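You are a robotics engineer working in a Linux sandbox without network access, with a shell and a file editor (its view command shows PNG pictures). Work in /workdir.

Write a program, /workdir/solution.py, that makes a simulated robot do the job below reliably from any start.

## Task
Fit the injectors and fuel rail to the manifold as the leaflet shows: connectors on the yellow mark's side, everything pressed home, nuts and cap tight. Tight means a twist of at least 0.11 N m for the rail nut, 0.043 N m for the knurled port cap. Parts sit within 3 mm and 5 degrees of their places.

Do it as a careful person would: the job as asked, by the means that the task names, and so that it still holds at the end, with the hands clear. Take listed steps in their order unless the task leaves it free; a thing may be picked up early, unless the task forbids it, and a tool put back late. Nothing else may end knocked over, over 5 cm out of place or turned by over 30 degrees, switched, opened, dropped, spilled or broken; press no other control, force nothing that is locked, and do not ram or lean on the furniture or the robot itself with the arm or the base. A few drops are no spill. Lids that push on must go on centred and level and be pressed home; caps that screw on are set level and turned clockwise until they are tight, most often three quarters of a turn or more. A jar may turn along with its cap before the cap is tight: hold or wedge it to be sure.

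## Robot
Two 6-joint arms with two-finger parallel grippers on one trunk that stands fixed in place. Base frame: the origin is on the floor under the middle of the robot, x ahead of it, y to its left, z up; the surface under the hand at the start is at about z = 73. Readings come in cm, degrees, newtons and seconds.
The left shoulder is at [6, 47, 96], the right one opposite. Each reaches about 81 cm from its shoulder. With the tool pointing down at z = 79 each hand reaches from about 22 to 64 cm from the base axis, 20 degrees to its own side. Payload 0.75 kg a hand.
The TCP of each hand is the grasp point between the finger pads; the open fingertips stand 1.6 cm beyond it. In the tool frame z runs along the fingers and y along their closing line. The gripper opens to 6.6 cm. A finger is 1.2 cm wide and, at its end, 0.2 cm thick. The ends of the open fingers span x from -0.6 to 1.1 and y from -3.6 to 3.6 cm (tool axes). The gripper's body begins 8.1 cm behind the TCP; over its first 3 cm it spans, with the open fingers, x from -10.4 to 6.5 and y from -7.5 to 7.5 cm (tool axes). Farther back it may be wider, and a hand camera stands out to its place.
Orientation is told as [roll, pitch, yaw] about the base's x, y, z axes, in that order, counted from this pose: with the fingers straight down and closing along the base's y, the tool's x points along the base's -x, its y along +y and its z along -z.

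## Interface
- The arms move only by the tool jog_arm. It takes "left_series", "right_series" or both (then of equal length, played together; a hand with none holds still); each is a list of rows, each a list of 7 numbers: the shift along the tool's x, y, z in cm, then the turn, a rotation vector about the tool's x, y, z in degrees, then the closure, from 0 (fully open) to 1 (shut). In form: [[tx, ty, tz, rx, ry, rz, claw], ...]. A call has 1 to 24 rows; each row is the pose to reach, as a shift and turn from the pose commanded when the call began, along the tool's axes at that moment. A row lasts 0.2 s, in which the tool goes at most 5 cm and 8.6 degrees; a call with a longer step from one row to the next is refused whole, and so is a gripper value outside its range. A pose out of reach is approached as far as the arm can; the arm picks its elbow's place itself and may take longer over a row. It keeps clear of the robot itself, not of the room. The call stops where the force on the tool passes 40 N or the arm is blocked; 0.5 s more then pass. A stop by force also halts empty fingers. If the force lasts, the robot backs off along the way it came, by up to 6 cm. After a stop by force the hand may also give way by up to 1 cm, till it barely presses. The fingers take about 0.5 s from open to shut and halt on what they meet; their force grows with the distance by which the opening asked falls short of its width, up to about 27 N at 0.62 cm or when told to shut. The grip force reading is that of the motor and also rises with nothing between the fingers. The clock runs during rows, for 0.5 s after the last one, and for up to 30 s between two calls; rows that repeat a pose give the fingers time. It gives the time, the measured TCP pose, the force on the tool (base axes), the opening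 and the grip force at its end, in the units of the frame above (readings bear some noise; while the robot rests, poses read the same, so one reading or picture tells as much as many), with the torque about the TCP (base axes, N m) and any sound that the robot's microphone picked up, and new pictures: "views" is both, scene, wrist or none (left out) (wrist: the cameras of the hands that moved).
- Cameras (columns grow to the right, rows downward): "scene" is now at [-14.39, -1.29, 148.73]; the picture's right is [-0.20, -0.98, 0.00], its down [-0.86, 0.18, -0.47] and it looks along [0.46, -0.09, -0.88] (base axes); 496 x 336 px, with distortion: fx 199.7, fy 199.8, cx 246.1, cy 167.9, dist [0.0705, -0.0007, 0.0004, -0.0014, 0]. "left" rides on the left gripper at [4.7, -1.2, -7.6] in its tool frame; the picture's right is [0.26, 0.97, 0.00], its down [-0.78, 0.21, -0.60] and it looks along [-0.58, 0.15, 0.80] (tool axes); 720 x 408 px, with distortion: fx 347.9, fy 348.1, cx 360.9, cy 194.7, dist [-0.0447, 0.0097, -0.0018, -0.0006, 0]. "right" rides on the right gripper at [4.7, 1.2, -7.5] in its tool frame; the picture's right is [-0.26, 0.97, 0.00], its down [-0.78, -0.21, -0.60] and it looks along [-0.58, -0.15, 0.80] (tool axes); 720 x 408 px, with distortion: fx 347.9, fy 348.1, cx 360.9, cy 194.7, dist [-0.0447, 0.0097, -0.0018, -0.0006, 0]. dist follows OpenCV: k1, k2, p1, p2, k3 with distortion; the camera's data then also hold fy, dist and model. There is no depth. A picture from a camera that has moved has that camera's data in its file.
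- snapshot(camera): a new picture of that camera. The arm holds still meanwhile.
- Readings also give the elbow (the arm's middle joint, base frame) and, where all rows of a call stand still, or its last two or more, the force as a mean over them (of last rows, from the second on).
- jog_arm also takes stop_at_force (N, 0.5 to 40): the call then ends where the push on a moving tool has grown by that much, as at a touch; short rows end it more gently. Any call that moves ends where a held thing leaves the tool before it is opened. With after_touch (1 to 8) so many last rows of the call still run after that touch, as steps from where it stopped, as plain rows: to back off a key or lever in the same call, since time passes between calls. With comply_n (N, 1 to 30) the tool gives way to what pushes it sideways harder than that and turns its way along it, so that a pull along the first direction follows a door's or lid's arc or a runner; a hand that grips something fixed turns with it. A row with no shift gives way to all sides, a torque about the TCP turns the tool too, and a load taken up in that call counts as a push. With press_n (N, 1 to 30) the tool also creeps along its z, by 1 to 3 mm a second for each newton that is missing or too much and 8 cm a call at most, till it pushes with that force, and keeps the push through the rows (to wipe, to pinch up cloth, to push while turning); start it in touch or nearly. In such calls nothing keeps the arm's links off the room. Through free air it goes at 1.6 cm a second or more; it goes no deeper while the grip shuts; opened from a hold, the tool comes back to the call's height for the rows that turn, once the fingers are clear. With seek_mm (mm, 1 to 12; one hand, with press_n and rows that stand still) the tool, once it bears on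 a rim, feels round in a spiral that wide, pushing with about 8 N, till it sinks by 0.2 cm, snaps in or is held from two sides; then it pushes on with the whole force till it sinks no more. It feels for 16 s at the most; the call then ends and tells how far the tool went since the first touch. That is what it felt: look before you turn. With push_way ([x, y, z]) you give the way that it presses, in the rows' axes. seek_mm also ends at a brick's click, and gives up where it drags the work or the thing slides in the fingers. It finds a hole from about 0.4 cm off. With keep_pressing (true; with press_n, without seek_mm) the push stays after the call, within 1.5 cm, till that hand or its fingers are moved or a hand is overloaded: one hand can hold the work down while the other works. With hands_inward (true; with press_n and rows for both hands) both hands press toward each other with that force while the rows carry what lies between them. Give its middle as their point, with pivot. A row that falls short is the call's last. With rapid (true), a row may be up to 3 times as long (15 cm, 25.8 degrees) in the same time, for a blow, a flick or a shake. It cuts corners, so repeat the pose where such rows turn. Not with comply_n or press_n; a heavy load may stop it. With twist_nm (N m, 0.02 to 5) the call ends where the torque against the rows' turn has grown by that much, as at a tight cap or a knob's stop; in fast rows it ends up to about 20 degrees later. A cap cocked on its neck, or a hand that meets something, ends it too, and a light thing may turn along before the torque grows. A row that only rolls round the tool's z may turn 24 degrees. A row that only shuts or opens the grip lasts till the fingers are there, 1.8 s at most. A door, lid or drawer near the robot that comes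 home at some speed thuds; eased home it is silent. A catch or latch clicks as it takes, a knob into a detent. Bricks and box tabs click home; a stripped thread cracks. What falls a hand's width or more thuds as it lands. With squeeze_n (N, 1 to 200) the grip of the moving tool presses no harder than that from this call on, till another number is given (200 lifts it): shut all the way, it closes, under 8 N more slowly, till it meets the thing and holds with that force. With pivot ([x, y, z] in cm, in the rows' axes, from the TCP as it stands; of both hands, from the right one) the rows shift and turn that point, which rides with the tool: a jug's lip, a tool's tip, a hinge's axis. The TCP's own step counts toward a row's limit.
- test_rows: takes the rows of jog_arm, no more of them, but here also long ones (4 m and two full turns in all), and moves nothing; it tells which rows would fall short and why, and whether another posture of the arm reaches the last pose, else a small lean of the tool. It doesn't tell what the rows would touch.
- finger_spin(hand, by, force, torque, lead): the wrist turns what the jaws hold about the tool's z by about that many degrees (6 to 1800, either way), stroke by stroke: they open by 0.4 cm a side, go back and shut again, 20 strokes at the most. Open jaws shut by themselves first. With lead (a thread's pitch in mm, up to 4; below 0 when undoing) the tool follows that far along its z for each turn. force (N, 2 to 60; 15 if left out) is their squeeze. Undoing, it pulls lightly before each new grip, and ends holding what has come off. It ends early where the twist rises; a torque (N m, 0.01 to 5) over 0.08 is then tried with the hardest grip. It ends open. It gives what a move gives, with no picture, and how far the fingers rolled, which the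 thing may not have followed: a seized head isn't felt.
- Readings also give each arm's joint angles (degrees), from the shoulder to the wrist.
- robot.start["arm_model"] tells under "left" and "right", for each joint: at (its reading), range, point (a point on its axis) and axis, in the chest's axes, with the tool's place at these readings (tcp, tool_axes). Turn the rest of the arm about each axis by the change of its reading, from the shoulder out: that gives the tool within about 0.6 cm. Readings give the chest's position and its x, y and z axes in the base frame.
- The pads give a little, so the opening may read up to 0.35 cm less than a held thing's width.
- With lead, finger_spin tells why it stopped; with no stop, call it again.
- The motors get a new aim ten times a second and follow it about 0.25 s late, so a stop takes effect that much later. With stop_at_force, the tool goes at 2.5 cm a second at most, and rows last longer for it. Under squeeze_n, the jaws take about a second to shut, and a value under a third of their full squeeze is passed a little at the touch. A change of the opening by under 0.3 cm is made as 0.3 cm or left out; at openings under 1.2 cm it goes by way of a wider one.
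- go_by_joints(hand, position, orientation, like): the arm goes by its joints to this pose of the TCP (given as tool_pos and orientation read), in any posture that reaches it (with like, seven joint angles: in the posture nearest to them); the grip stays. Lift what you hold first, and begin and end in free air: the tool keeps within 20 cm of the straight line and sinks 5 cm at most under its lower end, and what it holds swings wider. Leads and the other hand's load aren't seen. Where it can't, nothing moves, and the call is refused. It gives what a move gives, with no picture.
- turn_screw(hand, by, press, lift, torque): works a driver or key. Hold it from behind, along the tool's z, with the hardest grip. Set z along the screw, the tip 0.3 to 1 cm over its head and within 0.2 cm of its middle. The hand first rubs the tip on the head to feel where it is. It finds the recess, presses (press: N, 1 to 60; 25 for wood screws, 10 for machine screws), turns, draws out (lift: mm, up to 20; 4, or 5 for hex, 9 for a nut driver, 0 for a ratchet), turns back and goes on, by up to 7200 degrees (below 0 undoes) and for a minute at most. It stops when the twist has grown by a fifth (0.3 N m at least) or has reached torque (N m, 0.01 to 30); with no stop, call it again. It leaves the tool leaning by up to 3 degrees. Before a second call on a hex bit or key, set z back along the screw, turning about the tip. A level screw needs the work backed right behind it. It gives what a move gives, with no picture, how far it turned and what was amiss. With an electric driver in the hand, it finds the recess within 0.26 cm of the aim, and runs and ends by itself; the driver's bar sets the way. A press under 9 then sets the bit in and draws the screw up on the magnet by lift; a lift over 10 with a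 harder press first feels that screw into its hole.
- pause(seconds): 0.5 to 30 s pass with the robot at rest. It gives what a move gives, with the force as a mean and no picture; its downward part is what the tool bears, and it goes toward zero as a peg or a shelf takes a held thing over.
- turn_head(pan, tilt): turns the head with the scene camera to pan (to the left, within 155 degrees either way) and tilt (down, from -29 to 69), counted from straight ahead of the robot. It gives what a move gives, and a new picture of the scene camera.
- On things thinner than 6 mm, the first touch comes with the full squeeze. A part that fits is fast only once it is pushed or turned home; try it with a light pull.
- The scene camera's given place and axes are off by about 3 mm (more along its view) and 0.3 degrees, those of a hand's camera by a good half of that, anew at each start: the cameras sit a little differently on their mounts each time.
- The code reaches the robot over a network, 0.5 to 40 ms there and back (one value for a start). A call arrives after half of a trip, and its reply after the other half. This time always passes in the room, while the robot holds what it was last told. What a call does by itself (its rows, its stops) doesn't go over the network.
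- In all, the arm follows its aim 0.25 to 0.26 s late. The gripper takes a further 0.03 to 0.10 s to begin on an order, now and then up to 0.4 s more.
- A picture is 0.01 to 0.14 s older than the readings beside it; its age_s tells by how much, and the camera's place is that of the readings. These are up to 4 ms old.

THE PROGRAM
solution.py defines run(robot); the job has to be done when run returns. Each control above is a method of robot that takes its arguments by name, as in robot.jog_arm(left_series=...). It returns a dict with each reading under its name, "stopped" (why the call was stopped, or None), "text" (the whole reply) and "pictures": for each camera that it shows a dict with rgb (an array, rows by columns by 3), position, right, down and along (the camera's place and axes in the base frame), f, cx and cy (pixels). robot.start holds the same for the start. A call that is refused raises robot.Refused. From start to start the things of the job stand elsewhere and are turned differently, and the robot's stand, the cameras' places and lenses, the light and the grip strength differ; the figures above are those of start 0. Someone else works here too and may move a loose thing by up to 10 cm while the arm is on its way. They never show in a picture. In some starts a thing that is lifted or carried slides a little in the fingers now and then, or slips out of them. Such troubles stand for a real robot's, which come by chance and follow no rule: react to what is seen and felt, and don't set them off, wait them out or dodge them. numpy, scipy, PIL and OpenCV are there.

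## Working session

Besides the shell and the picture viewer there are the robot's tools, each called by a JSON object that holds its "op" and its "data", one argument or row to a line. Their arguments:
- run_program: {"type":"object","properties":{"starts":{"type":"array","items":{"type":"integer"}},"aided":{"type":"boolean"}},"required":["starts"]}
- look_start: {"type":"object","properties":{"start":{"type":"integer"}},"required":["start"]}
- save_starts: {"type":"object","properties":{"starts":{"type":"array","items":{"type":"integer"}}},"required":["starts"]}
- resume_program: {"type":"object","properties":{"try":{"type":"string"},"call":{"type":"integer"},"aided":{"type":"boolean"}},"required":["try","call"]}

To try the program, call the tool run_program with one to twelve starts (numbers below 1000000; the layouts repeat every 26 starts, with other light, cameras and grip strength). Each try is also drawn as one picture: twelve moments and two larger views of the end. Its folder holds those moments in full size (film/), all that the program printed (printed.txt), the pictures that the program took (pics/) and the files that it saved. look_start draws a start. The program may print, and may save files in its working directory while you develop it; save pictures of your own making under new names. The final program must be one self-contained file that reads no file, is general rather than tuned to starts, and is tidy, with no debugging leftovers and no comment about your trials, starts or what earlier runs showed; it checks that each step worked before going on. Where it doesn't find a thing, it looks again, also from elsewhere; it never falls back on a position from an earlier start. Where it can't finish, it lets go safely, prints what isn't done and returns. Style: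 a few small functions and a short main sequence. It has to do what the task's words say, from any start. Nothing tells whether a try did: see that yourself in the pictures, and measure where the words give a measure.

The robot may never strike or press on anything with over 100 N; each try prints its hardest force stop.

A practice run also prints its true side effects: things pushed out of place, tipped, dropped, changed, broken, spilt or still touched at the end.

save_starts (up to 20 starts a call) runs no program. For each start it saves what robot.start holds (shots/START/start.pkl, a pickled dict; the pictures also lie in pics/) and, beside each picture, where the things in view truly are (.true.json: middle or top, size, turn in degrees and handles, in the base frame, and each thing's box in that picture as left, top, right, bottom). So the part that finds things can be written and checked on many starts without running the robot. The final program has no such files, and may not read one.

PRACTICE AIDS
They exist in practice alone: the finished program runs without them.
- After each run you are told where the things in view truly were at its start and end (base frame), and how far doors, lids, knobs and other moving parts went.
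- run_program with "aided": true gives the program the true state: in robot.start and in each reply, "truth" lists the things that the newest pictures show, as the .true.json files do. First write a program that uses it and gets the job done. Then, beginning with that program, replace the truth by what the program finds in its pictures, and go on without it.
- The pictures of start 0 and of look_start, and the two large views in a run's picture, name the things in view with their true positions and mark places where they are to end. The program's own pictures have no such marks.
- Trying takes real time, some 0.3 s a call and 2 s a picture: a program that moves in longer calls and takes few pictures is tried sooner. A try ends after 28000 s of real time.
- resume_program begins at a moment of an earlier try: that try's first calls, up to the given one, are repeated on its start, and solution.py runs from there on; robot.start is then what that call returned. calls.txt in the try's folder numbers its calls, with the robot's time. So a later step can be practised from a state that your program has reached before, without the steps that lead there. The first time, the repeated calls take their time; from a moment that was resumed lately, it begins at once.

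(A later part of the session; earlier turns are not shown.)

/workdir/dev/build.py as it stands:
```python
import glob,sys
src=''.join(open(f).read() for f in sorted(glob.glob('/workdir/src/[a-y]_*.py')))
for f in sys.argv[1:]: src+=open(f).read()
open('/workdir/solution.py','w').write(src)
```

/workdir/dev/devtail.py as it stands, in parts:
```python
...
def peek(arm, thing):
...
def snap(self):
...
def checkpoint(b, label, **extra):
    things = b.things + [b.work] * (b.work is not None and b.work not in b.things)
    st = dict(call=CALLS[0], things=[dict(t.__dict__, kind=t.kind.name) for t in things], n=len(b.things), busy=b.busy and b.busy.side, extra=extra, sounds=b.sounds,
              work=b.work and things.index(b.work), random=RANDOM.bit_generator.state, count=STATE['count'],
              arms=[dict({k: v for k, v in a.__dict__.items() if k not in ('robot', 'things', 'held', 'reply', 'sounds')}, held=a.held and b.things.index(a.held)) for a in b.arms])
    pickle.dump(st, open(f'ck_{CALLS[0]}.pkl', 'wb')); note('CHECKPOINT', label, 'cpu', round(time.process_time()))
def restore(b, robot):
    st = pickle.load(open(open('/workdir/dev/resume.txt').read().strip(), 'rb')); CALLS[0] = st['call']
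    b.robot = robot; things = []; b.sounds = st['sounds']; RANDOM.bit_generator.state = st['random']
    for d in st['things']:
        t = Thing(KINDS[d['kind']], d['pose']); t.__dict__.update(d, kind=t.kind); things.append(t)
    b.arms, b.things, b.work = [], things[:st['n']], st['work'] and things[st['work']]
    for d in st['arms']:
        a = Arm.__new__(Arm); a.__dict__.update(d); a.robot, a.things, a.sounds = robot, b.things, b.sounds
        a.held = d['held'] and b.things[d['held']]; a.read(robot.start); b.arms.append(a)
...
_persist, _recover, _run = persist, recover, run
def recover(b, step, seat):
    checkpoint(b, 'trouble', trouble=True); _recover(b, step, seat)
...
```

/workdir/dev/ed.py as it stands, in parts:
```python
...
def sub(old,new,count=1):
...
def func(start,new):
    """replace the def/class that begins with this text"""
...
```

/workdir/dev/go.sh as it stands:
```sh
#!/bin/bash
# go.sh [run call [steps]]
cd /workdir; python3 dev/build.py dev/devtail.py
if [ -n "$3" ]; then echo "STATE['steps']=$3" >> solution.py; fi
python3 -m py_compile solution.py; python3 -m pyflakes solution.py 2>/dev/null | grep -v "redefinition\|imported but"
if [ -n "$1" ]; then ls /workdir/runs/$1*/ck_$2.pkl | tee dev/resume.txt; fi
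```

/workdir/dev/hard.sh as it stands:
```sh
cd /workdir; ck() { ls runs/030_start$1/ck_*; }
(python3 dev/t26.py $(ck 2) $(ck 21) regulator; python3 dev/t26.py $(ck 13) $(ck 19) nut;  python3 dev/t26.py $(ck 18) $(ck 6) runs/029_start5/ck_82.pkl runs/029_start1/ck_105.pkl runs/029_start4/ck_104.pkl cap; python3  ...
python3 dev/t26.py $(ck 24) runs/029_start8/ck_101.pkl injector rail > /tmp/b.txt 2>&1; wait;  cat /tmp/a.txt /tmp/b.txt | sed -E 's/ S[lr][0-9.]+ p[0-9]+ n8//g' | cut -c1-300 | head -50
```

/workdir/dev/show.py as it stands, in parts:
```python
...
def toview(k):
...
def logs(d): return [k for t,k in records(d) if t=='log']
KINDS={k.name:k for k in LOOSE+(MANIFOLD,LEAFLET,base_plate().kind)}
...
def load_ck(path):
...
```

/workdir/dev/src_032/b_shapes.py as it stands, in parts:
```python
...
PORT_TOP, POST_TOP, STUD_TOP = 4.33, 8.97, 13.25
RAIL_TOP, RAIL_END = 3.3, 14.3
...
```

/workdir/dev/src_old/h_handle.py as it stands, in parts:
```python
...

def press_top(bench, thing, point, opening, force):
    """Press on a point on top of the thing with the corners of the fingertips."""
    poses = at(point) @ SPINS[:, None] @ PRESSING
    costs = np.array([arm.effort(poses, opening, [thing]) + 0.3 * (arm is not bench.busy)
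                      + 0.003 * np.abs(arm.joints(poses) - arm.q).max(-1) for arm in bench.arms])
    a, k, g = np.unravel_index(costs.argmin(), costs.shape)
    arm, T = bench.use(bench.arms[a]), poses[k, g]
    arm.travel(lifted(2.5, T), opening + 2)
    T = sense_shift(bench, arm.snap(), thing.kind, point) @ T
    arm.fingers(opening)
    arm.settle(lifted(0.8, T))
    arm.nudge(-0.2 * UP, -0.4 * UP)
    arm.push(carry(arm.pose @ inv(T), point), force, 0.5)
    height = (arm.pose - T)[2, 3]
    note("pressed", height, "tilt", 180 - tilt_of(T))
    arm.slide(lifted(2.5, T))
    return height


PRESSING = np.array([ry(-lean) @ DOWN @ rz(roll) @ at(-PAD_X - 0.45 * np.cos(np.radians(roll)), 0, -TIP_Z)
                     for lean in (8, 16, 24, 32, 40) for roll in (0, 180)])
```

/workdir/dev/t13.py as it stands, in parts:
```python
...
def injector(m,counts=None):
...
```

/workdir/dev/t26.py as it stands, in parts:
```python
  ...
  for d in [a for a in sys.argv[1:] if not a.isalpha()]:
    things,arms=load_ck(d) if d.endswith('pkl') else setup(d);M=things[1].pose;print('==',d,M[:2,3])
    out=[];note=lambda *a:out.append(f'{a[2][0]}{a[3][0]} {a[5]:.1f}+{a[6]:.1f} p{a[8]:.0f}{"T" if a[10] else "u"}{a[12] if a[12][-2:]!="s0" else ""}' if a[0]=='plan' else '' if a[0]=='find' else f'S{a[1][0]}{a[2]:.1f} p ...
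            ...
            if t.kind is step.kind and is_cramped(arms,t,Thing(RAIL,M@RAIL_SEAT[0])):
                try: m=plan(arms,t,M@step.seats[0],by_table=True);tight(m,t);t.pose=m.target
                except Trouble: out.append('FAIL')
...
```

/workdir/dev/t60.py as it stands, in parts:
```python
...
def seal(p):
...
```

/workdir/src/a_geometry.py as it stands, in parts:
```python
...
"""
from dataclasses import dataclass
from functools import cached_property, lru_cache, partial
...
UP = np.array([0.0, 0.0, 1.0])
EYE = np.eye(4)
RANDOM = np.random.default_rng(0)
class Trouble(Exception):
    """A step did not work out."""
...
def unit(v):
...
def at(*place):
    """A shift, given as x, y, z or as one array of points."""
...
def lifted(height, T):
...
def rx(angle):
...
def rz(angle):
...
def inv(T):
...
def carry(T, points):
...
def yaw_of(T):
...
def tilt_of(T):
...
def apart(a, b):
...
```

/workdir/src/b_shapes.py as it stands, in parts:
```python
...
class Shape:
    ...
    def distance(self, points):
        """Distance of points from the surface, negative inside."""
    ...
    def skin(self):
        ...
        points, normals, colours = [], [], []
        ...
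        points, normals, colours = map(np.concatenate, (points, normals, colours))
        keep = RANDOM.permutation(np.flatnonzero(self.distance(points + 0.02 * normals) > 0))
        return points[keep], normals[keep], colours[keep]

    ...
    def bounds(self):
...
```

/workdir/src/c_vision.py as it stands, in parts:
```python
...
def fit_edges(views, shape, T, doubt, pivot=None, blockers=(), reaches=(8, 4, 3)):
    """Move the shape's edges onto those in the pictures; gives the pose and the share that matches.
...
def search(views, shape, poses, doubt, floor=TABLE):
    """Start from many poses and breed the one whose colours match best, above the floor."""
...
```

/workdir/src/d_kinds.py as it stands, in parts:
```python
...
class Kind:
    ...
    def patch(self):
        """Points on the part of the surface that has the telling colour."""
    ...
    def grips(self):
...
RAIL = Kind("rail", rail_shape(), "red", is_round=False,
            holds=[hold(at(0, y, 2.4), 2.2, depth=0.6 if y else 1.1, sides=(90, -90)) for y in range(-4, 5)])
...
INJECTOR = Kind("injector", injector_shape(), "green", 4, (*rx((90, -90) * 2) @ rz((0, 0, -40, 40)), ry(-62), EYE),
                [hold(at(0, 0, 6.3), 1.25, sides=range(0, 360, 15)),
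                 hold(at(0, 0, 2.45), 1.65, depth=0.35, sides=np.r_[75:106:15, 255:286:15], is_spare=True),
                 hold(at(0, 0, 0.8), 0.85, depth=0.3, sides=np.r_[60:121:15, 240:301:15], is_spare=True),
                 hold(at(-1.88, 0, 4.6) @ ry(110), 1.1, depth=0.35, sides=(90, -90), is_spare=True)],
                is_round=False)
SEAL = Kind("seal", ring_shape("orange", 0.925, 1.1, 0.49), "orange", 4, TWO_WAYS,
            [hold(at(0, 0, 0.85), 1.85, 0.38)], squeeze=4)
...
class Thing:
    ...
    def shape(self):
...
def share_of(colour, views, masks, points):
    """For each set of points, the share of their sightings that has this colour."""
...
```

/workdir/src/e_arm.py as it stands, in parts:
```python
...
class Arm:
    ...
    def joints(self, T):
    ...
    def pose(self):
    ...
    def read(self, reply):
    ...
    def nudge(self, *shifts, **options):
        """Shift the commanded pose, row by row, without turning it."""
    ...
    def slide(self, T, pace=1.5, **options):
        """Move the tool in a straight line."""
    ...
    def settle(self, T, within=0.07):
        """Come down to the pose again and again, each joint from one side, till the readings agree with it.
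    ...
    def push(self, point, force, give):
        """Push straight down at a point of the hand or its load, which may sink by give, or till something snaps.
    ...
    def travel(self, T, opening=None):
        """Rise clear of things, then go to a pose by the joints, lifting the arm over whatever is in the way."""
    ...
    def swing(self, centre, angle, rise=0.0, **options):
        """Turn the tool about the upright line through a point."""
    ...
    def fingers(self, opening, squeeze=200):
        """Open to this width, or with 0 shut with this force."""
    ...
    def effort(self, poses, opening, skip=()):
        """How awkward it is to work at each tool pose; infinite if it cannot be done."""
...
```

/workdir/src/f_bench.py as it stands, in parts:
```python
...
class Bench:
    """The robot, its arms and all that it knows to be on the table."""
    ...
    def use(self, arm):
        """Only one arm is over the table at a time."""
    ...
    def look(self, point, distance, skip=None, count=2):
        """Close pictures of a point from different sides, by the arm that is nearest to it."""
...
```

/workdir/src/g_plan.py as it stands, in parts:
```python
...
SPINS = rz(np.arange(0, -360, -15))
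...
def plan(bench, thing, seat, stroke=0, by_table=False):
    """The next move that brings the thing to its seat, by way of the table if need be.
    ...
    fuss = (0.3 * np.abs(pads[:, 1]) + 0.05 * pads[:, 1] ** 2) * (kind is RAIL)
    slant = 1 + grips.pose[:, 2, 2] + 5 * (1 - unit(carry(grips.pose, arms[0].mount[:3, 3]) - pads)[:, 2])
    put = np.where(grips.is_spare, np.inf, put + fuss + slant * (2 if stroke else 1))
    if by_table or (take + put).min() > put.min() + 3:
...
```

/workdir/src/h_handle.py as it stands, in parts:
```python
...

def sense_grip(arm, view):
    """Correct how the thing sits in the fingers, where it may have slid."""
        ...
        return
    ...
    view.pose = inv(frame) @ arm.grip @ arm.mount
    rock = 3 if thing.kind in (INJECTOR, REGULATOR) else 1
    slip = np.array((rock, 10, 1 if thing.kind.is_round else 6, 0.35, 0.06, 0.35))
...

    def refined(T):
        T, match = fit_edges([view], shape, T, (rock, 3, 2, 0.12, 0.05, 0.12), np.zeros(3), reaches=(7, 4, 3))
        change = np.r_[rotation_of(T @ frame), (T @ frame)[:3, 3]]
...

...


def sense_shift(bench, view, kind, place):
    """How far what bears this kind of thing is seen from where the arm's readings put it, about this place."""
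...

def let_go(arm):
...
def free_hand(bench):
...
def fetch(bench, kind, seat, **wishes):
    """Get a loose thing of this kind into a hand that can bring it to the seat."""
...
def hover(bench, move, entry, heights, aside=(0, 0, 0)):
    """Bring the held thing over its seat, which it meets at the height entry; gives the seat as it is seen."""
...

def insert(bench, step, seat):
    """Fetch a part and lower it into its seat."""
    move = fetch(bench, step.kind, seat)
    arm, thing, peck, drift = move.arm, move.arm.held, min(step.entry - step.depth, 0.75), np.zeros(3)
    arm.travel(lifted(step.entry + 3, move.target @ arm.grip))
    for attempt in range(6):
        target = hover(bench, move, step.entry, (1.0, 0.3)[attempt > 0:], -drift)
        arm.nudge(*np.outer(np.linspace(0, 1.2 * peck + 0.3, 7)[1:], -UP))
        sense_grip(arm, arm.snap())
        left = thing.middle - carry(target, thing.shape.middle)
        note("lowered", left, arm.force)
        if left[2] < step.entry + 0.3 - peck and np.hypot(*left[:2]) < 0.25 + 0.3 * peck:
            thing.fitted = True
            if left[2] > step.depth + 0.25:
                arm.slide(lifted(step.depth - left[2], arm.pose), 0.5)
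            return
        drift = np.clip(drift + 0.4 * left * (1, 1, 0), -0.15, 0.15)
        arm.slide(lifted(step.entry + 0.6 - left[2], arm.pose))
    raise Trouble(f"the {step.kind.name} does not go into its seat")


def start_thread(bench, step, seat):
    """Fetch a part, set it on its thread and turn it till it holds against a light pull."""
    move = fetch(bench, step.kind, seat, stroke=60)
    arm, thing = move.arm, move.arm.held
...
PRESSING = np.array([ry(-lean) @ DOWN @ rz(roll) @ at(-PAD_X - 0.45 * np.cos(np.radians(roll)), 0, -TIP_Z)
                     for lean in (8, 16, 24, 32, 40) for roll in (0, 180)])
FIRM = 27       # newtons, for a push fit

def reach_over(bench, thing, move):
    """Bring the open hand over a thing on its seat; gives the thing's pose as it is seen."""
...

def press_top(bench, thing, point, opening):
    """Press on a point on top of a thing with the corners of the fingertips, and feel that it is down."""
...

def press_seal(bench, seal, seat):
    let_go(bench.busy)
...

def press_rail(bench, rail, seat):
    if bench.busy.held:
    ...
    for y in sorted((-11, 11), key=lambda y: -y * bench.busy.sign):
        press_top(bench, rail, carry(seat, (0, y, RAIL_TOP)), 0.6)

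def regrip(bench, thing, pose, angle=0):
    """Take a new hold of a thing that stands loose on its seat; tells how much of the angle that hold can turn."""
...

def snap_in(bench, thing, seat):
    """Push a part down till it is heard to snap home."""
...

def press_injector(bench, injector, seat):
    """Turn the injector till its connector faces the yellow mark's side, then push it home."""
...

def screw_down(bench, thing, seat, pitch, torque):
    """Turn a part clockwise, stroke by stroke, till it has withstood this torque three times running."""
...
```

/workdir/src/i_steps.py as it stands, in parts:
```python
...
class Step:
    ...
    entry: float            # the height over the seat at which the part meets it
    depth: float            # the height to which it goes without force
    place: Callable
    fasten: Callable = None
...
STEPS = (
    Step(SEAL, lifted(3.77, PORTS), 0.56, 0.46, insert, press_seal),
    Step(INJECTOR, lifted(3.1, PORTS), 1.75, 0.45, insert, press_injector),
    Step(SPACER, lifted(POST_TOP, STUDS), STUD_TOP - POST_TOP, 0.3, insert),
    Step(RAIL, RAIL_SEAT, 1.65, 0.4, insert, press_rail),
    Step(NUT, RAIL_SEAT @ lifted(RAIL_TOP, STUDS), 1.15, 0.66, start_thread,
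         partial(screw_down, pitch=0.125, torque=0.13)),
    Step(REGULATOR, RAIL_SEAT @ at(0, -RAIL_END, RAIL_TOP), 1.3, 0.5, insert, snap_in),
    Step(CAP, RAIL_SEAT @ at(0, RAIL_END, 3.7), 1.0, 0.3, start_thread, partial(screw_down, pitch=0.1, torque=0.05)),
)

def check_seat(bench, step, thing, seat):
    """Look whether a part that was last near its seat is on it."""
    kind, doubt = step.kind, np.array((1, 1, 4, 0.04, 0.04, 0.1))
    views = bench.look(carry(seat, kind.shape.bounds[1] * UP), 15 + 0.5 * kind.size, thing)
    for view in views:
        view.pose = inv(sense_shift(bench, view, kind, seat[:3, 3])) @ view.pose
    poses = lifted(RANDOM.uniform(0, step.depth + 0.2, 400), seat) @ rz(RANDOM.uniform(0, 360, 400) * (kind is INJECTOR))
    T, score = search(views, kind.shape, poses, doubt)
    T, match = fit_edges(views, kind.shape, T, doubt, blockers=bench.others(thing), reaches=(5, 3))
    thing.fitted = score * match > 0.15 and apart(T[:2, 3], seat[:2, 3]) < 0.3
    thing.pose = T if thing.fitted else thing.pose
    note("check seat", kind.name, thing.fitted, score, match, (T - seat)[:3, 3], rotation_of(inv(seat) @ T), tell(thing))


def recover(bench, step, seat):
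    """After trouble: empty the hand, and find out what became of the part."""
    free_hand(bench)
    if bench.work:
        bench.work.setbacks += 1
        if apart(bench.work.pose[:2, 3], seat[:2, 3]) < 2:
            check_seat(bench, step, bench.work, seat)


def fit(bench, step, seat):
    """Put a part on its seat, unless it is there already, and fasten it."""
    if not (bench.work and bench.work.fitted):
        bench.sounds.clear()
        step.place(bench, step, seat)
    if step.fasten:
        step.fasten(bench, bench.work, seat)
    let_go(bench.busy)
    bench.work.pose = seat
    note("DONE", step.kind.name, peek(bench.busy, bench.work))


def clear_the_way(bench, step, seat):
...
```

```bash
cd /workdir && cat > dev/t90.py <<'EOF'
exec(open('/workdir/dev/show.py').read().split("if __name")[0])
import re,os
out=[]
for d in sorted(glob.glob(f'runs/{sys.argv[1]}_*')):
    run=os.path.basename(d);L=open(d+'/notes.txt').read().split('\n')
    LG={c:(name,kw,rep) for c,name,kw,rep,ex in logs(run)}
    things,arms=load_ck(sorted(glob.glob(f'{d}/ck_*'),key=lambda f:int(re.search(r'ck_(\d+)',f)[1]))[0])
    for l in L:
        w=l.split()
        if len(w)<3: continue
        if w[1]=='plan' and w[2]!='stroke': kind,side=w[2],w[3]
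        if w[1]=='lowered' and kind in sys.argv:
            c=int(w[0][1:-1]);x=[float(a) for a in re.findall(r'-?\d+\.?\d*',l)][1:4];A=arms[side=='right'];A.sounds=[]
            def z(c): A.read(dict(LG[c][2],text=''));return A.pose[2,3]
            z0=z(c-1);out.append((kind,run[4:],c,x,[(round(float(x[2]+z(k)-z0),2),round(float(A.force[2]))) for k in range(c+1,c+4) if LG[k][0]=='jog_arm' and LG[k][1].get(side+'_series',[[0]*7])[-1][6]==1]))
for o in sorted(out): print(*o)
EOF
python3 dev/t90.py 032 rail regulator spacer injector
```

```text
injector start1 510 [0.18, -0.08, 1.71] [(2.27, -9)]
injector start1 520 [0.01, -0.01, 1.12] [(0.49, 6)]
injector start1 582 [0.23, -0.02, 1.82] [(2.14, -9)]
injector start1 594 [0.08, -0.1, 1.26] [(1.18, 8)]
injector start1 684 [0.03, -0.01, 0.96] [(0.44, 4)]
injector start1 786 [0.11, 0.02, 0.79] [(0.48, 5)]
injector start13 536 [-0.11, 0.01, 0.82] [(0.78, 9)]
injector start13 603 [0.0, -0.07, 0.86] [(0.52, 6)]
injector start13 663 [-0.03, 0.12, 1.06] [(0.37, 6)]
injector start13 829 [0.02, -0.02, 0.94] [(0.67, 6)]
injector start17 443 [-0.07, -0.03, 0.74] [(0.4, 5)]
injector start17 560 [0.5, 0.34, 1.05] [(1.95, -8)]
injector start17 572 [-0.15, -0.53, 0.92] [(2.18, -7)]
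injector start17 584 [-0.44, 0.02, 0.67] []
injector start17 671 [0.07, 0.05, 1.03] [(0.67, 4)]
injector start17 730 [0.07, 0.07, 0.85] [(0.51, 4)]
injector start18 492 [-0.0, 0.07, 0.78] [(0.67, 4)]
injector start18 554 [-0.03, 0.13, 0.31] []
injector start18 620 [0.05, 0.03, 1.0] [(0.52, 5)]
injector start2 514 [0.05, 0.07, 0.88] [(0.36, 4)]
injector start2 616 [-0.12, -0.06, 0.45] []
injector start2 680 [-0.08, 0.13, 0.34] []
injector start2 762 [0.14, -0.17, 1.82] [(2.13, -12)]
injector start2 774 [0.07, 0.06, 1.01] [(0.52, 8)]
injector start22 483 [-0.02, -0.03, 0.81] [(0.39, 5)]
injector start22 533 [0.03, -0.08, 0.99] [(0.5, 4)]
injector start22 613 [0.11, -0.06, 0.96] [(0.29, 4)]
injector start22 687 [-0.02, -0.02, 0.72] [(0.1, 3)]
injector start24 447 [0.02, 0.09, 0.61] []
injector start24 547 [-0.04, -0.03, 0.83] [(0.42, 5)]
injector start24 653 [-0.05, 0.1, 0.84] [(0.57, 7)]
injector start24 750 [0.01, 0.03, 0.87] [(0.46, 5)]
injector start4 458 [0.19, -0.1, 1.6] [(2.58, -9)]
injector start4 466 [-0.05, 0.07, 0.76] [(0.44, 6)]
injector start4 620 [0.02, 0.03, 0.86] [(0.44, 4)]
injector start4 682 [0.14, 0.19, 1.75] [(2.04, -8)]
injector start4 694 [-0.0, 0.04, 0.95] [(0.99, 5)]
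injector start4 762 [0.04, 0.07, 0.94] [(0.65, 8)]
rail start13 969 [-0.01, -0.06, 0.8] [(0.47, 3), (0.12, 6), (-0.04, 15)]
rail start2 952 [0.07, 0.07, 0.79] [(0.52, 3), (0.05, 5), (-0.05, 17)]
rail start22 846 [0.0, 0.13, 0.86] [(0.23, 1), (-0.02, 8), (-0.02, 12)]
rail start24 870 [0.04, -0.1, 0.88] [(0.74, 11), (0.08, 9), (0.02, 21)]
rail start4 918 [0.07, 0.04, 0.91] [(0.68, 3), (0.07, 8), (-0.04, 13)]
regulator start13 1477 [-0.07, 0.08, 0.42] [(0.19, 8), (0.11, 16), (0.02, 25)]
regulator start2 1497 [-0.01, -0.04, 0.39] [(0.29, 8), (0.26, 13), (0.24, 19)]
regulator start22 1295 [0.19, -0.05, 1.0] [(2.34, -6)]
regulator start22 1304 [-0.05, 0.02, 0.23] [(0.17, 10), (0.15, 13), (0.08, 16)]
regulator start24 1326 [0.05, -0.04, 0.66] [(0.25, 10), (0.08, 20), (0.08, 10)]
regulator start4 1385 [0.07, 0.05, 0.72] [(0.25, 10), (0.13, 20), (0.1, 9)]
spacer start13 891 [0.0, -0.04, 3.44] [(0.32, 3)]
spacer start13 931 [-0.09, 0.04, 3.13] [(0.31, 7)]
spacer start2 853 [-0.01, -0.06, 3.36] [(0.51, 4)]
spacer start2 896 [0.34, 0.11, 4.43] [(4.81, -8)]
spacer start2 907 [0.11, -0.03, 3.66] [(0.44, 5)]
spacer start22 762 [-0.02, 0.07, 3.26] [(0.79, 10)]
spacer start22 802 [0.08, 0.01, 3.51] [(0.36, 6)]
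spacer start24 796 [0.02, 0.01, 3.52] [(0.3, 6)]
spacer start24 832 [-0.07, 0.03, 3.42] [(0.46, 4)]
spacer start4 838 [0.04, 0.08, 3.46] [(0.31, 4)]
spacer start4 876 [0.05, -0.05, 3.46] [(0.57, 5)]
```

```bash
cd /workdir && python3 dev/t80.py 032 injector | head -16; python3 - <<'EOF'
import glob,collections,numpy as np
D=collections.defaultdict(list)
for f in glob.glob('runs/032_*/notes.txt'):
    for l in open(f):
        w=l.split()
        if len(w)<4: continue
        if w[1]=='plan' and w[2]!='stroke': kind=w[2]
        if w[1]=='SLID': D[kind].append(float(w[2]))
        elif '] in hand' in l: D[kind].append(float(w[3]))
for k,v in D.items(): print(k,len(v),np.percentile(v,(0,2,5,10,50,90)).round(2))
EOF
```

```text
w0.85s0 False 75.0 13[702] lr 91/86(.75) 95/91(.71)
w0.85s0 False 90.0 18[417] lr 102/99(.83) 90/88(.87)
w0.85s0 False 105.0 22[419] rr 91/89(.82) 90/88(.93)
w0.85s0 False 105.0 22[553] lr 92/90(.82) 89/87(.87)
w0.85s0 False 120.0 1[621] lr 90/90(.86) 89/88(.87)
w0.85s0 True 97.5 17[615] lr 93/90(.97) 92/86(.95)
w0.85s0 True 105.0 24[691] lr 93/90(.96) 90/87(.02)
w0.85s3 False 99.0 1[906] rr TROUBLE
w0.85s6 False 58.32 1[427] lr 90/90(.8S) 91/91(.83)
w1.10s0 False 92.56 13[471] lr
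w1.10s0 True 80.15 24[484] rr
w1.10s0 True 90.0 13[769] lr
w1.25s0 True 22.5 22[503] ld 7/6(.58) 2/3(.42) 1/2(.44) 2/2(.41) L0.99
w1.25s0 True 30.0 1[1183] rd TROUBLE
w1.25s0 True 37.5 1[464] ld TROUBLE
w1.25s0 True 37.5 1[552] ld 84/90(.51) 1/7(.48) 1/7(.49) 2/14(.47) L1.82 3/15(.52) 1/17(.43) L1.26 TROUBLE
seal 196 [0.76 0.79 0.81 0.82 0.87 0.94]
injector 165 [0.14 0.35 0.43 0.49 0.63 0.83]
spacer 42 [0.46 0.53 0.56 0.57 0.64 0.94]
rail 20 [0.88 0.88 0.88 0.88 0.92 1.04]
nut 35 [0.61 0.63 0.65 0.67 0.8  0.83]
regulator 31 [0.09 0.47 0.74 0.75 0.96 1.04]
cap 29 [0.7  0.7  0.7  0.74 0.82 1.08]
```

```bash
cd /workdir && grep -l hand32 dev/*.py; cat dev/mkhand.py; cat dev/t51.py; python3 dev/zoom.py 032_start1 560-596
```

```text
dev/mkhover.py
exec(open('/workdir/dev/show.py').read().split("if __name")[0])
out=[]
for d in sorted(glob.glob('runs/'+sys.argv[1]+'*')):
    d=d[5:];seq=[];last=None
    for t,k in records(d):
        if t!='view': continue
        if k['held']:
            k['run']=d;seq.append(k)
        elif seq: out.append(seq);seq=[]
    if seq: out.append(seq)
pickle.dump(out,open('dev/hand.pkl','wb'));print(len(out),sum(map(len,out)))
exec(open('/workdir/dev/show.py').read().split("if __name")[0])
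XY={0:(47,-5),1:(46,0),4:(42,-4),5:(57,0),8:(42,-25),12:(42,-25),17:(36,0),22:(42,-5)}
OFF={'1':(-.3,-.1),'4':(.7,.33),'5':(.6,.35),'8':(.75,.1),'12':(.8,.5),'22':(.45,.1),'26':(.9,1.)}
def note(*a): LAST[:]=a if a[0] in('in hand','SLID') else LAST
def tell(t): return ''
LAST=[]
kind=sys.argv[1];verbose=len(sys.argv)>2
E=[]
for seq in pickle.load(open('dev/hand.pkl','rb')):
    if seq[0]['held']!=kind: continue
    if any(f and n==kind and apart(T[:3,3],(seq[0]['tool']@inv(seq[0]['grip']))[:3,3])<0.01 for n,T,f in seq[0]['things']): continue
    class A: pass
    a=A();a.grip=seq[0]['grip'];a.held=Thing(KINDS[kind],EYE);row=[]
    for k in seq:
        v=toview(k);a.pose,a.mount=v.tool,v.mount;a.width=v.width
        sense_grip(a,v);T=a.held.pose;c=a.held.middle
        ts=[t for t in v.truth if t['name'].endswith(kind)]
        if not ts: continue
        t=min(ts,key=lambda t:apart(t['centre'],c))
        e=c-t['centre']-(*OFF[v.run.split('start')[1]],0)
        if tilt_of(T)<45 or 1: E.append((tilt_of(T)-t['tilt'],np.hypot(*e[:2]),e[2]))
        row.append(f"{v.call}{'S' if LAST[0]=='SLID' else ''}:{tilt_of(T):.0f}/{t['tilt']} {np.hypot(*e[:2]):.1f} {e[2]:+.1f}")
    if verbose: print(v.run[9:],' | '.join(row))
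E=np.array(E);print(kind,len(E),'mean',E.mean(0),'abs',np.abs(E).mean(0),'p90',np.percentile(np.abs(E),90,0))
```

View /workdir/v/o.jpg

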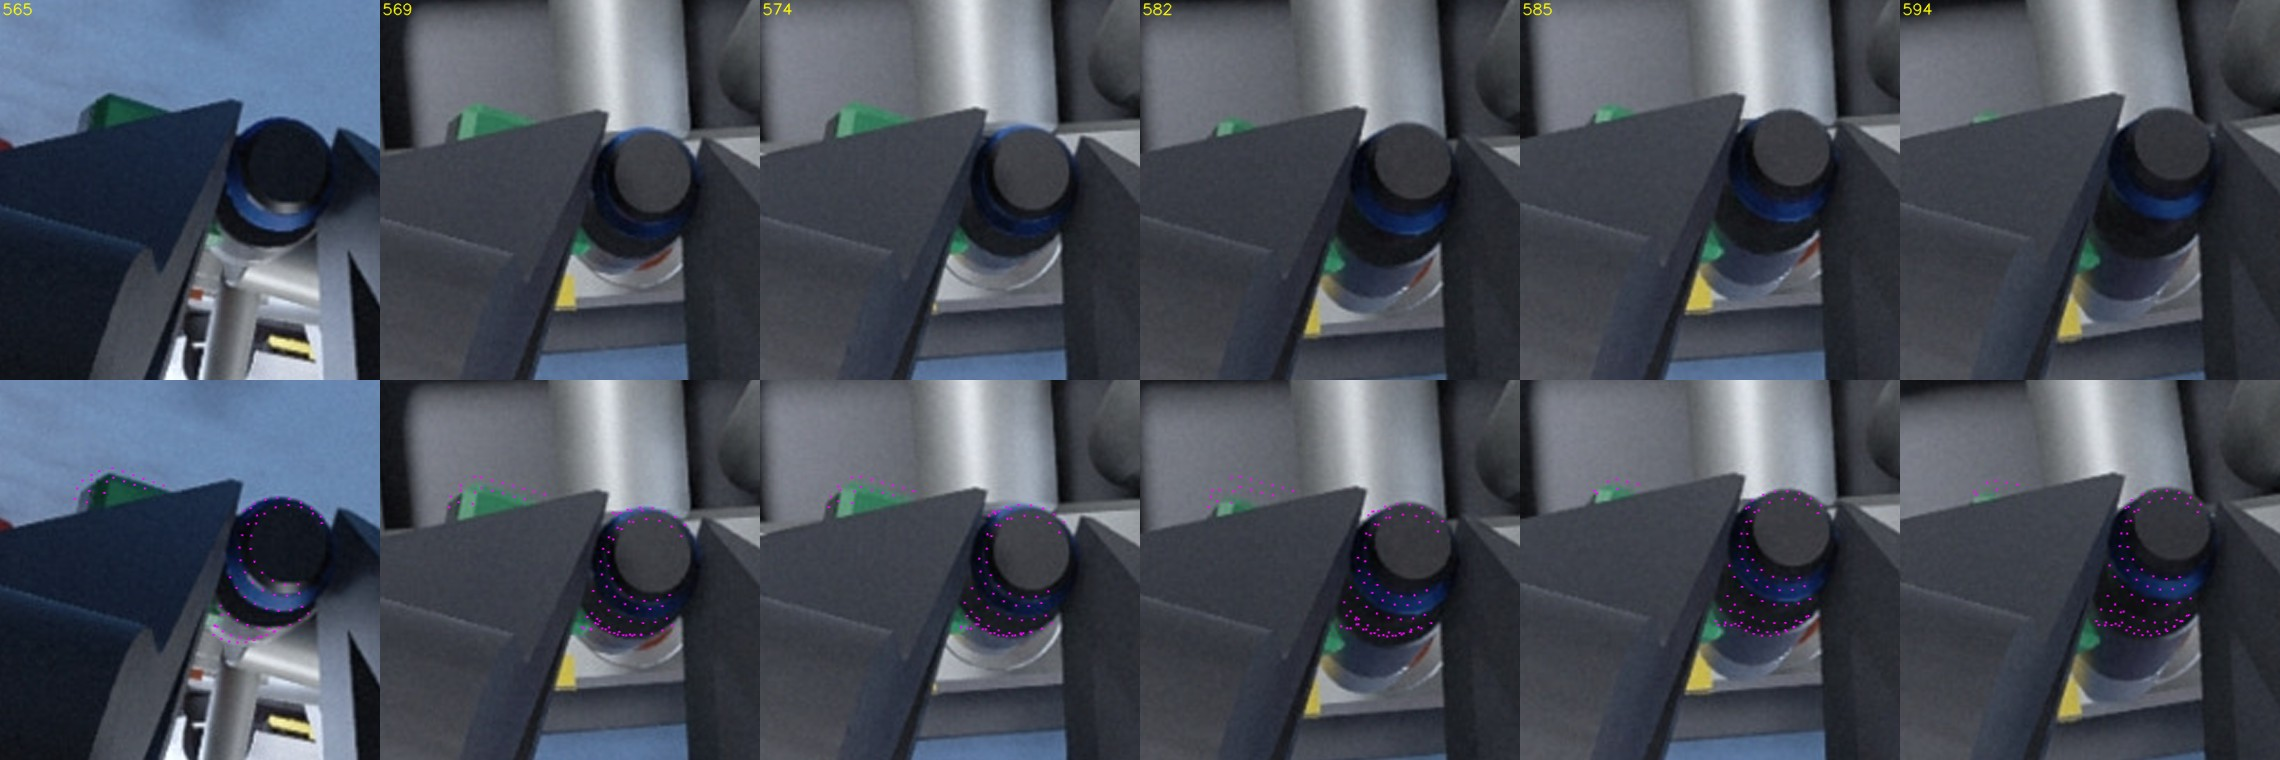

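```bash
cd /workdir && cat > dev/t91.py <<'EOF'
exec(open('/workdir/dev/show.py').read().split("if __name")[0])
cv2.setNumThreads(1)
def note(*a): LAST[:]=a if a[0] in('in hand','SLID') else LAST
def tell(t): return ''
LAST=[]
if len(sys.argv)>2: exec(open(sys.argv[2]).read())
kind=sys.argv[1]
E=[];t0=time.time()
for seq in pickle.load(open('dev/hand32.pkl','rb')):
    if seq[0]['held']!=kind: continue
    seq=[k for k in seq if not any(f and n==kind and apart(T[:3,3],(k['tool']@inv(k['grip']))[:3,3])<0.01 for n,T,f in k['things'])]
    if len(seq)<3: continue
    class A: pass
    a=A();a.grip=seq[0]['grip'];a.held=Thing(KINDS[kind],EYE);row=[];e=[]
    for k in seq:
        v=toview(k);a.pose,a.mount=v.tool,v.mount;a.width=v.width
        sense_grip(a,v);T=a.held.pose;c=a.held.middle
        ts=[t for t in v.truth if t['name'].endswith(kind)]
        if not ts: continue
        t=min(ts,key=lambda t:apart(t['centre'],c))
        if not(v.run.endswith('17') and 520<v.call<600): e.append(tilt_of(T)-t['tilt'])
        row.append(f"{v.call}{'S' if LAST[0]=='SLID' else ''}:{tilt_of(T):.0f}/{t['tilt']} ({LAST[1]:.2f})")
    E+=e
    if not e or np.abs(e).max()>2.2: print(v.run[9:],' | '.join(row))
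E=np.abs(E);print(kind,len(E),E.mean(),np.percentile(E,(50,90,97,100)),time.time()-t0)
EOF
python3 - <<'EOF'
import re
s=open('/workdir/src/h_handle.py').read();s=s[s.index('def sense_grip'):s.index('def sense_shift')]
open('/tmp/v1.py','w').write(s.replace('rock = 3 if','rock = 5 if').replace('(rock, 3, 2, 0.12, 0.05, 0.12)','(rock, 3, 2, 0.12, 0.07, 0.12)'))
EOF
python3 dev/t91.py injector > /tmp/a.txt & python3 dev/t91.py injector /tmp/v1.py; wait; cat /tmp/a.txt
```

```text
1 565:85/90 (0.47) | 569:7/7 (0.47) | 574:7/7 (0.49) | 582S:14/14 (0.56) | 585:15/15 (0.64) | 594:17/17 (0.59)
17 539:89/89 (0.61) | 543:2/46 (0.46) | 551S:11/0 (0.17) | 560S:10/2 (0.43) | 563S:8/0 (0.36) | 572S:13/0 (0.35) | 575:13/0 (0.18) | 584:15/0 (0.36)
17 658:90/89 (0.57) | 662:2/2 (0.62) | 666:1/1 (0.60) | 671:3/1 (0.56)
22 597:86/90 (0.58) | 601:7/7 (0.46) | 605:2/1 (0.61) | 613:4/3 (0.60)
injector 149 0.4371352566142018 [0.3  0.83 1.36 4.93] 68.82743740081787
1 565:85/90 (0.46) | 569:7/7 (0.45) | 574:7/7 (0.50) | 582S:14/14 (0.56) | 585:15/15 (0.64) | 594:17/17 (0.59)
17 539:89/89 (0.60) | 543:3/46 (0.47) | 551S:11/0 (0.17) | 560S:5/2 (0.47) | 563:5/0 (0.33) | 572:15/0 (0.27) | 575:13/0 (0.31) | 584:10/0 (0.42)
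17 658:90/89 (0.56) | 662:2/2 (0.62) | 666:1/1 (0.59) | 671:3/1 (0.55)
22 597:86/90 (0.57) | 601:7/7 (0.45) | 605:1/1 (0.62) | 613:3/3 (0.60)
injector 149 0.4423255769328663 [0.3  0.79 1.37 4.94] 66.82473635673523
```

```bash
cd /workdir && cat > /tmp/e4.py <<'EOF'
exec(open('dev/ed.py').read())
sub("rock = 3 if","rock = 4 if")
sub('''    slant = 1 + grips.pose[:, 2, 2] + 5 * (1 - unit(carry(grips.pose, arms[0].mount[:3, 3]) - pads)[:, 2])
''','''    sight = unit(carry(grips.pose, arms[0].mount[:3, 3]) - pads)[:, 2]
    slant = 1 + grips.pose[:, 2, 2] + 5 * np.abs(sight - (0.9 if kind is INJECTOR else 1))
''')
func("def insert(",'''
def insert(bench, step, seat):
    """Fetch a part and lower it into its seat."""
    move = fetch(bench, step.kind, seat)
    arm, thing, drift = move.arm, move.arm.held, np.zeros(3)
    arm.travel(lifted(step.entry + 3, move.target @ arm.grip))
    for attempt in range(5):
        target = hover(bench, move, step.entry, (1.0, 0.3)[attempt > 0:], -drift)
        for drop in (min(step.entry - step.depth + 0.35, 1.25), 0.5):
            arm.nudge(*np.outer(np.linspace(0, drop, 7)[1:], -UP))
            sense_grip(arm, arm.snap())
            left = thing.middle - carry(target, thing.shape.middle)
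            note("lowered", left, arm.force)
            if not step.caught < left[2] < step.entry - 0.2:
                break
        if left[2] < step.caught and np.hypot(*left[:2]) < min(0.5 * step.entry, 0.5):
            thing.fitted = True
            if left[2] > step.depth + 0.25:
                arm.slide(lifted(step.depth - left[2], arm.pose), 0.5)
            return
        drift = np.clip(drift + 0.4 * left * (1, 1, 0), -0.15, 0.15)
        arm.slide(lifted(step.entry + 0.6 - left[2], arm.pose))
    raise Trouble(f"the {step.kind.name} does not go into its seat")
''')
sub('''    depth: float            # the height to which it goes without force
''','''    caught: float           # the height below which it has surely found its way in
    depth: float            # the height to which it goes without force
''')
sub("0.56, 0.46, insert","0.56, 0.75, 0.46, insert")
sub("1.75, 0.45, insert","1.75, 1.05, 0.45, insert")
sub("STUD_TOP - POST_TOP, 0.3, insert","STUD_TOP - POST_TOP, 3.8, 0.3, insert")
sub("1.65, 0.4, insert","1.65, 1.1, 0.4, insert")
sub("1.15, 0.66, start_thread","1.15, 1.0, 0.66, start_thread")
sub("1.3, 0.5, insert","1.3, 0.85, 0.5, insert")
sub("1.0, 0.3, start_thread, partial","1.0, 0.8, 0.3, start_thread,\n         partial")
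func("def check_seat",'')
sub('''def reach_over(''','''def check_seat(bench, step, thing, seat):
    """Look whether a part is on its seat, and how it stands there."""
    kind, others = step.kind, bench.others(thing)
    let_go(bench.busy)
    views = bench.look(carry(seat, kind.shape.bounds[1] * UP), 15 + 0.3 * kind.size, thing)
    for view in views:
        view.pose = inv(sense_shift(bench, view, kind, seat[:3, 3])) @ view.pose
    lean = 12 if kind is SEAL else 1.5
    height, yaw, tilt = RANDOM.uniform(0, (step.depth, 360 * (kind is not RAIL), 2 * lean), (200, 3)).T
    poses = lifted(height + step.entry, seat) @ rz(yaw) @ rx(tilt) @ at(0, 0, -step.entry)
    shares = share_of(kind.colour, views, [view.free for view in views], carry(poses, kind.patch[:100]))
    T, match = max((fit_edges(views, kind.shape, T, (lean, lean, 4, 0.05, 0.05, 0.1), carry(T, step.entry * UP), others)
                    for T in [seat, *poses[np.argsort(-shares)[:7]]]), key=score_of)
    thing.fitted = shares.max() > 0.3 and match > (0.42 if kind in (SEAL, RAIL) else 0.54)
    thing.pose = T if thing.fitted else thing.pose
    note("check seat", kind.name, thing.fitted, len(views), shares.max(), match, (T - seat)[:3, 3], round(tilt_of(T)), yaw_of(inv(seat) @ T), tell(thing))
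    if not thing.fitted:
        raise Trouble(f"the {kind.name} is not on its seat")


def reach_over(''')
func("def press_top",'''
def press_top(bench, thing, point, opening, force):
    """Press on a point on top of a thing with the corners of the fingertips, and feel that it is down."""
    poses = at(point) @ SPINS[:, None] @ PRESSING
    costs = np.array([arm.effort(poses, opening, [thing]) + 0.3 * (arm is not bench.busy)
                      + 0.003 * np.abs(arm.joints(poses) - arm.q).max(-1) for arm in bench.arms])
    if np.isinf(costs.min()):
        raise Trouble(f"no hand has room to press on the {thing.kind.name}")
    a, k, g = np.unravel_index(costs.argmin(), costs.shape)
    arm, T = bench.use(bench.arms[a]), poses[k, g]
    arm.travel(lifted(2.5, T), opening + 2)
    T = sense_shift(bench, arm.snap(), thing.kind, point) @ T
    note("before press", tell(thing))
    arm.fingers(opening)
    arm.settle(lifted(0.8, T))
    arm.nudge(-0.2 * UP, -0.4 * UP)
    height = arm.push(carry(arm.pose @ inv(T), point), force, 0.6) - T[2, 3]
    note("pressed", height, "tilt", 180 - tilt_of(T))
    arm.slide(lifted(2.5, T))
    if not -0.6 < height < 0.3:
        raise Trouble(f"the {thing.kind.name} is not down on its seat")
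''')
func("def press_seal",'''
def press_seal(bench, step, seal, seat):
    """Push the seal in while the fingers keep it level, then press it home."""
    if bench.busy.held:
        bench.busy.fingers(0, 12)
        note("squeezed", bench.busy.width, peek(bench.busy, seal))
        bench.busy.push(seal.middle, 14, 0.4)
        note("pushed", bench.busy.width, peek(bench.busy, seal))
    let_go(bench.busy)
    seal.pose = seat
    press_top(bench, seal, carry(seat, (0, 0, 1.1)), 1.1, FIRM - 5)
''')
sub("def press_rail(bench, rail, seat):","def press_rail(bench, step, rail, seat):")
sub("carry(seat, (0, y, RAIL_TOP)), 0.6)","carry(seat, (0, y, RAIL_TOP)), 0.6, FIRM)")
sub("def snap_in(bench, thing, seat):","def snap_in(bench, step, thing, seat):")
sub("def screw_down(bench, thing,","def screw_down(bench, step, thing,")
func("def press_injector",'''
def press_injector(bench, step, injector, seat):
    """Turn the injector till its connector is seen to face the yellow mark's side, then push it home."""
    angle, is_close = yaw_of(inv(injector.pose) @ seat), False
    for _ in range(10):
        if abs(angle) < 8:
            check_seat(bench, step, injector, seat)
            angle = yaw_of(inv(injector.pose) @ seat)
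            is_close = abs(angle) < 8
        part = regrip(bench, injector, seat @ rz(-angle), angle)
        arm, start, turned = bench.busy, bench.busy.pose, 0
        note("regripped", angle, part, peek(arm, injector))
        for _ in range(3):
            if abs(part - turned) > (1 if is_close else 5):
                arm.swing(injector.pose[:3, 3], part - turned)
                turned = yaw_of(arm.pose @ inv(start))
        angle -= turned
        note("to turn", angle, peek(arm, injector))
        if is_close:
            return snap_in(bench, step, injector, seat)
    raise Trouble("the injector does not turn to the yellow mark's side")
''')
func("def recover",'''
def recover(bench, step, seat):
    """After trouble: empty the hand, and find out what became of the part."""
    free_hand(bench)
    if bench.work:
        bench.work.setbacks += 1
        if apart(bench.work.pose[:2, 3], seat[:2, 3]) < 2:
            with suppress(Trouble):
                check_seat(bench, step, bench.work, seat)
''')
sub("from dataclasses import","from contextlib import suppress\nfrom dataclasses import")
func("def fit(bench",'''
def fit(bench, step, seat):
    """Put a part on its seat, unless it is there already, and fasten it."""
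    if not (bench.work and bench.work.fitted):
        bench.sounds.clear()
        step.place(bench, step, seat)
    if step.fasten:
        step.fasten(bench, step, bench.work, seat)
    check_seat(bench, step, bench.work, seat)
    bench.work.pose = seat
    note("DONE", step.kind.name, tell(bench.work))
''')
s=open('dev/devtail.py').read()
s=s.replace("sounds=b.sounds,","sounds=b.sounds, table=b.table,").replace("b.robot = robot; things = [];","b.robot = robot; b.table = st.get('table', st['things'][1]['pose'][:2, 3] + np.array([(-21, -59), (45, 59)])); things = [];")
open('dev/devtail.py','w').write(s)
s=open('dev/t26.py').read()
s=s.replace("plan(arms,","plan(B,").replace("print('==',d,M[:2,3])","print('==',d,M[:2,3]);B=Bench.__new__(Bench);B.things,B.arms,B.table=things,arms,np.maximum(M[:2,3]+np.array([(-21,-59),(45,59)]),(23,-99))")
open('dev/t26.py','w').write(s)
EOF
python3 /tmp/e4.py; dev/go.sh; (python3 dev/t61.py 032_start1 032_start13 032_start15 032_start17 030_start6 030_start19 > /tmp/a.txt 2>&1 &  python3 dev/t61.py 032_start24 032_start8 032_start9 030_start21 030_start23 030_start25 ; wait; cat /tmp/a.txt) | cut -c1-260
```

```text
Still running in the background as job /tmp/bash_jobs.1000/e3e014a92978 (pid 6111).
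```

```bash
cat /tmp/bash_jobs.1000/e3e014a92978/stdout /tmp/bash_jobs.1000/e3e014a92978/stderr
```

```text
032_start24 39 16 78s [-1.13 -0.14 -0.05] rai[0.47] boa[0.69] reg[0.01 0.46] inj[0.32 0.36 0.36 0.34] sea[0.58 0.36 0.51 0.48] spa[0.71 0.13 0.74] nut[0.33 0.4 ] cap[0.11 0.42]
    BAD rail [ 37.75 -25.2   75.24] [ 0.78 -0.16 -0.01] 0 0
    BAD board [45.66  7.83 74.23] [-1.21  0.47  0.08] 0 0
    BAD regulator [36.88 -3.73 74.99] [-0.49 -0.19 -0.06] 90 90
    BAD injector [60.07 -3.74 73.86] [-0.6  1.2  0. ] 90 90
    BAD injector [34.68  5.77 73.78] [-1.09 -0.19 -0.07] 90 90
    BAD injector [26.33 16.07 73.88] [-1.74 -0.59  0.02] 90 90
    BAD injector [34.62 18.   73.84] [-1.85 -0.16 -0.01] 90 90
    BAD seal [ 25.16 -29.05  73.52] [ 0.99 -0.91  0.07] 1 0
    BAD seal [51.15 24.78 73.45] [-2.32  0.82 -0.01] 1 0
    BAD seal [ 56.79 -18.23  73.45] [ 0.42  1.11 -0.  ] 0 0
    BAD spacer [ 43.94 -44.99  74.27] [1.97 0.25 0.12] 0 0
    BAD spacer [ 31.46 -48.85  74.2 ] [ 2.19 -0.6   0.05] 1 0
    BAD nut [ 56.31 -25.01  73.44] [ 0.74  1.03 -0.01] 1 0
    BAD nut [ 37.99 -47.36  73.45] [ 2.02 -0.12  0.  ] 0 0
    BAD cap [ 47.55 -58.97  73.73] [ 2.78  0.37 -0.03] 0 0
032_start8 38 16 76s [ 0.61  0.04 -0.01] rai[0.47] boa[0.55] reg[0.37] inj[0.39 0.36 0.41 0.4 ] sea[0.46 0.05 0.38 0.41 0.43] spa[0.63 0.72] nut[0.37 0.39] cap[0.44]
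032_start9 38 16 55s [-0.31  0.42 -0.03] rai[0.47] boa[0.66] reg[0.54] inj[0.46 0.42 0.45 0.35] sea[0.57 0.61 0.58 0.55] spa[0.7  0.71] nut[0.4  0.39] cap[0.57]
    BAD spacer [ 48.55 -43.78  74.32] [ 0.56 -0.    0.15] 0 0
    BAD nut [ 62.31 -36.83  73.48] [0.52 0.15 0.  ] 0 0
    BAD nut [ 41.77 -37.95  73.67] [ 0.58 -0.07  0.2 ] 1 0
030_start21 56 16 78s [ 0.42  0.59 -0.02] rai[0.54] boa[0.69] reg[0.51] inj[0.35 0.47 0.48 0.47] sea[0.57 0.56 0.59 0.56] spa[0.63 0.64] nut[0.33 0.29 0.03 0.   0.04 0.09 0.28 0.04 0.   0.05 0.09] cap[0.22 0.55]
030_start23 55 16 71s [ 0.06  0.8  -0.07] rai[0.44] boa[0.7] reg[0.45] inj[0.47 0.44 0.41 0.4 ] sea[0.52 0.55 0.53 0.51] spa[0.57 0.69] nut[0.38 0.36] cap[0.54]
030_start25 54 16 66s [0.67 0.47 0.1 ] rai[0.42] boa[0.56] reg[0.45] inj[0.42 0.47 0.46 0.32] sea[0.37 0.54 0.51 0.41] spa[0.6  0.62] nut[0.34 0.37] cap[0.51]
032_start1 42 16 105s [-0.28 -0.1  -0.03] rai[0.51] boa[0.76] reg[0.53] inj[0.43 0.44 0.38 0.45] sea[0.55 0.51 0.01 0.49 0.24 0.02 0.25] spa[0.65 0.   0.65] nut[0.33 0.29 0.09 0.09 0.06 0.09 0.29 0.1  0.09 0.1  0.1 ] cap[0.59]
032_start13 39 16 100s [0.85 0.85 0.01] rai[0.47] boa[0.48] reg[0.45] inj[0.26 0.32 0.27 0.31 0.21 0.31] sea[0.36 0.41 0.02 0.45 0.56] spa[0.63 0.06 0.7 ] nut[0.11 0.1  0.26 0.34 0.13 0.06 0.26] cap[0.01 0.47]
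    BAD board [48.99  6.17 74.24] [ 0.14 -2.19  0.03] 0 0
    BAD seal [56.57 19.52 73.54] [ 0.42 -0.33  0.03] 1 0
    BAD spacer [ 30.24 -49.02  74.32] [-0.61  0.03  0.11] 1 0
    BAD cap [ 35.55 -48.95  73.75] [-0.59 -0.01 -0.06] 1 0
032_start15 36 16 68s [-0.52  0.03 -0.01] rai[0.43] boa[0.68] reg[0.46] inj[0.39 0.37 0.34 0.32] sea[0.48 0.43 0.41 0.08 0.42] spa[0.71 0.73] nut[0.32 0.28 0.07 0.   0.06 0.05 0.29 0.07 0.02 0.04 0.04] cap[0.5]
032_start17 42 16 119s [-0.41 -0.05 -0.06] rai[0.47] boa[0.68] reg[0.46] inj[0.3  0.35 0.35 0.27 0.29 0.27] sea[0.46 0.42 0.46 0.02 0.43] spa[0.55 0.54] nut[0.29 0.29 0.   0.05 0.03 0.05 0.29 0.29 0.   0.05 0.03 0.05] cap[0.57]
030_start6 48 16 107s [0.65 0.1  0.01] rai[0.41] boa[0.68] reg[0.43] inj[0.37 0.43 0.44 0.4 ] sea[0.53 0.52 0.54 0.49] spa[0.43 0.   0.25 0.52] nut[0.29 0.01 0.37 0.06 0.08 0.08 0.3  0.   0.07 0.09 0.09] cap[0.38]
    BAD injector [69.74 17.61 73.86] [-0.02 -0.59 -0.05] 90 90
    BAD seal [62.71 37.11 73.54] [ 0.45 -0.4   0.02] 1 0
    BAD spacer [ 48.92 -33.81  74.2 ] [-0.83 -0.21 -0.01] 0 0
    BAD spacer [ 48.08 -37.98  74.2 ] [-0.87 -0.18 -0.01] 0 0
    BAD nut [ 31.37 -42.37  73.42] [-0.99  0.03 -0.09] 1 0
    BAD nut [ 38.61 -35.45  73.62] [-0.84 -0.05  0.1 ] 1 0
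    BAD cap [ 54.22 -19.63  73.77] [-0.63 -0.23 -0.05] 1 0
030_start19 49 16 84s [0.58 0.53 0.01] rai[0.52] boa[0.63] reg[0.01 0.52] inj[0.47 0.48 0.49 0.45] sea[0.58 0.62 0.5  0.59] spa[0.6  0.73] nut[0.32 0.3 ] cap[0.59]
```

```bash
cd /workdir && python3 - <<'EOF'
exec(open('dev/ed.py').read())
sub('''        keep = RANDOM.permutation(np.flatnonzero(self.distance(points + 0.02 * normals) > 0))
''','''        outside = (self.distance(points + 0.02 * normals) > 0) & (apart(points[:, :2], 0) >= self.bore)
        keep = RANDOM.permutation(np.flatnonzero(outside))
''')
EOF
(python3 dev/t61.py 032_start13 > /tmp/a.txt 2>&1 &  python3 dev/t61.py 032_start17 ; wait; cat /tmp/a.txt) | cut -c1-360; dev/go.sh "" "" 9
```

```text
032_start17 42 16 118s [-0.43 -0.05 -0.04] rai[0.47] boa[0.68] reg[0.43] inj[0.3  0.27 0.36 0.28 0.29 0.27 0.27] sea[0.47 0.44 0.48 0.   0.43] spa[0.5  0.53] nut[0.29 0.34 0.   0.04 0.04 0.04 0.31] cap[0.55]
032_start13 39 16 101s [0.85 0.86 0.01] rai[0.22 0.44] boa[0.67] reg[0.46] inj[0.3  0.3  0.24 0.29 0.13 0.29] sea[0.36 0.44 0.   0.44 0.55] spa[0.65 0.71] nut[0.29 0.35 0.29] cap[0.   0.44]
    BAD seal [56.55 19.53 73.51] [ 0.4  -0.33  0.  ] 0 0
    BAD spacer [ 30.22 -49.04  74.28] [-0.63 -0.    0.08] 0 0
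    BAD cap [ 35.56 -48.94  73.76] [-0.59  0.   -0.05] 0 0
```

```bash
cd /workdir && dev/go.sh "" "" 10; tail -2 solution.py
```

```text
    note('cpu', time.process_time())
STATE['steps']=10
```

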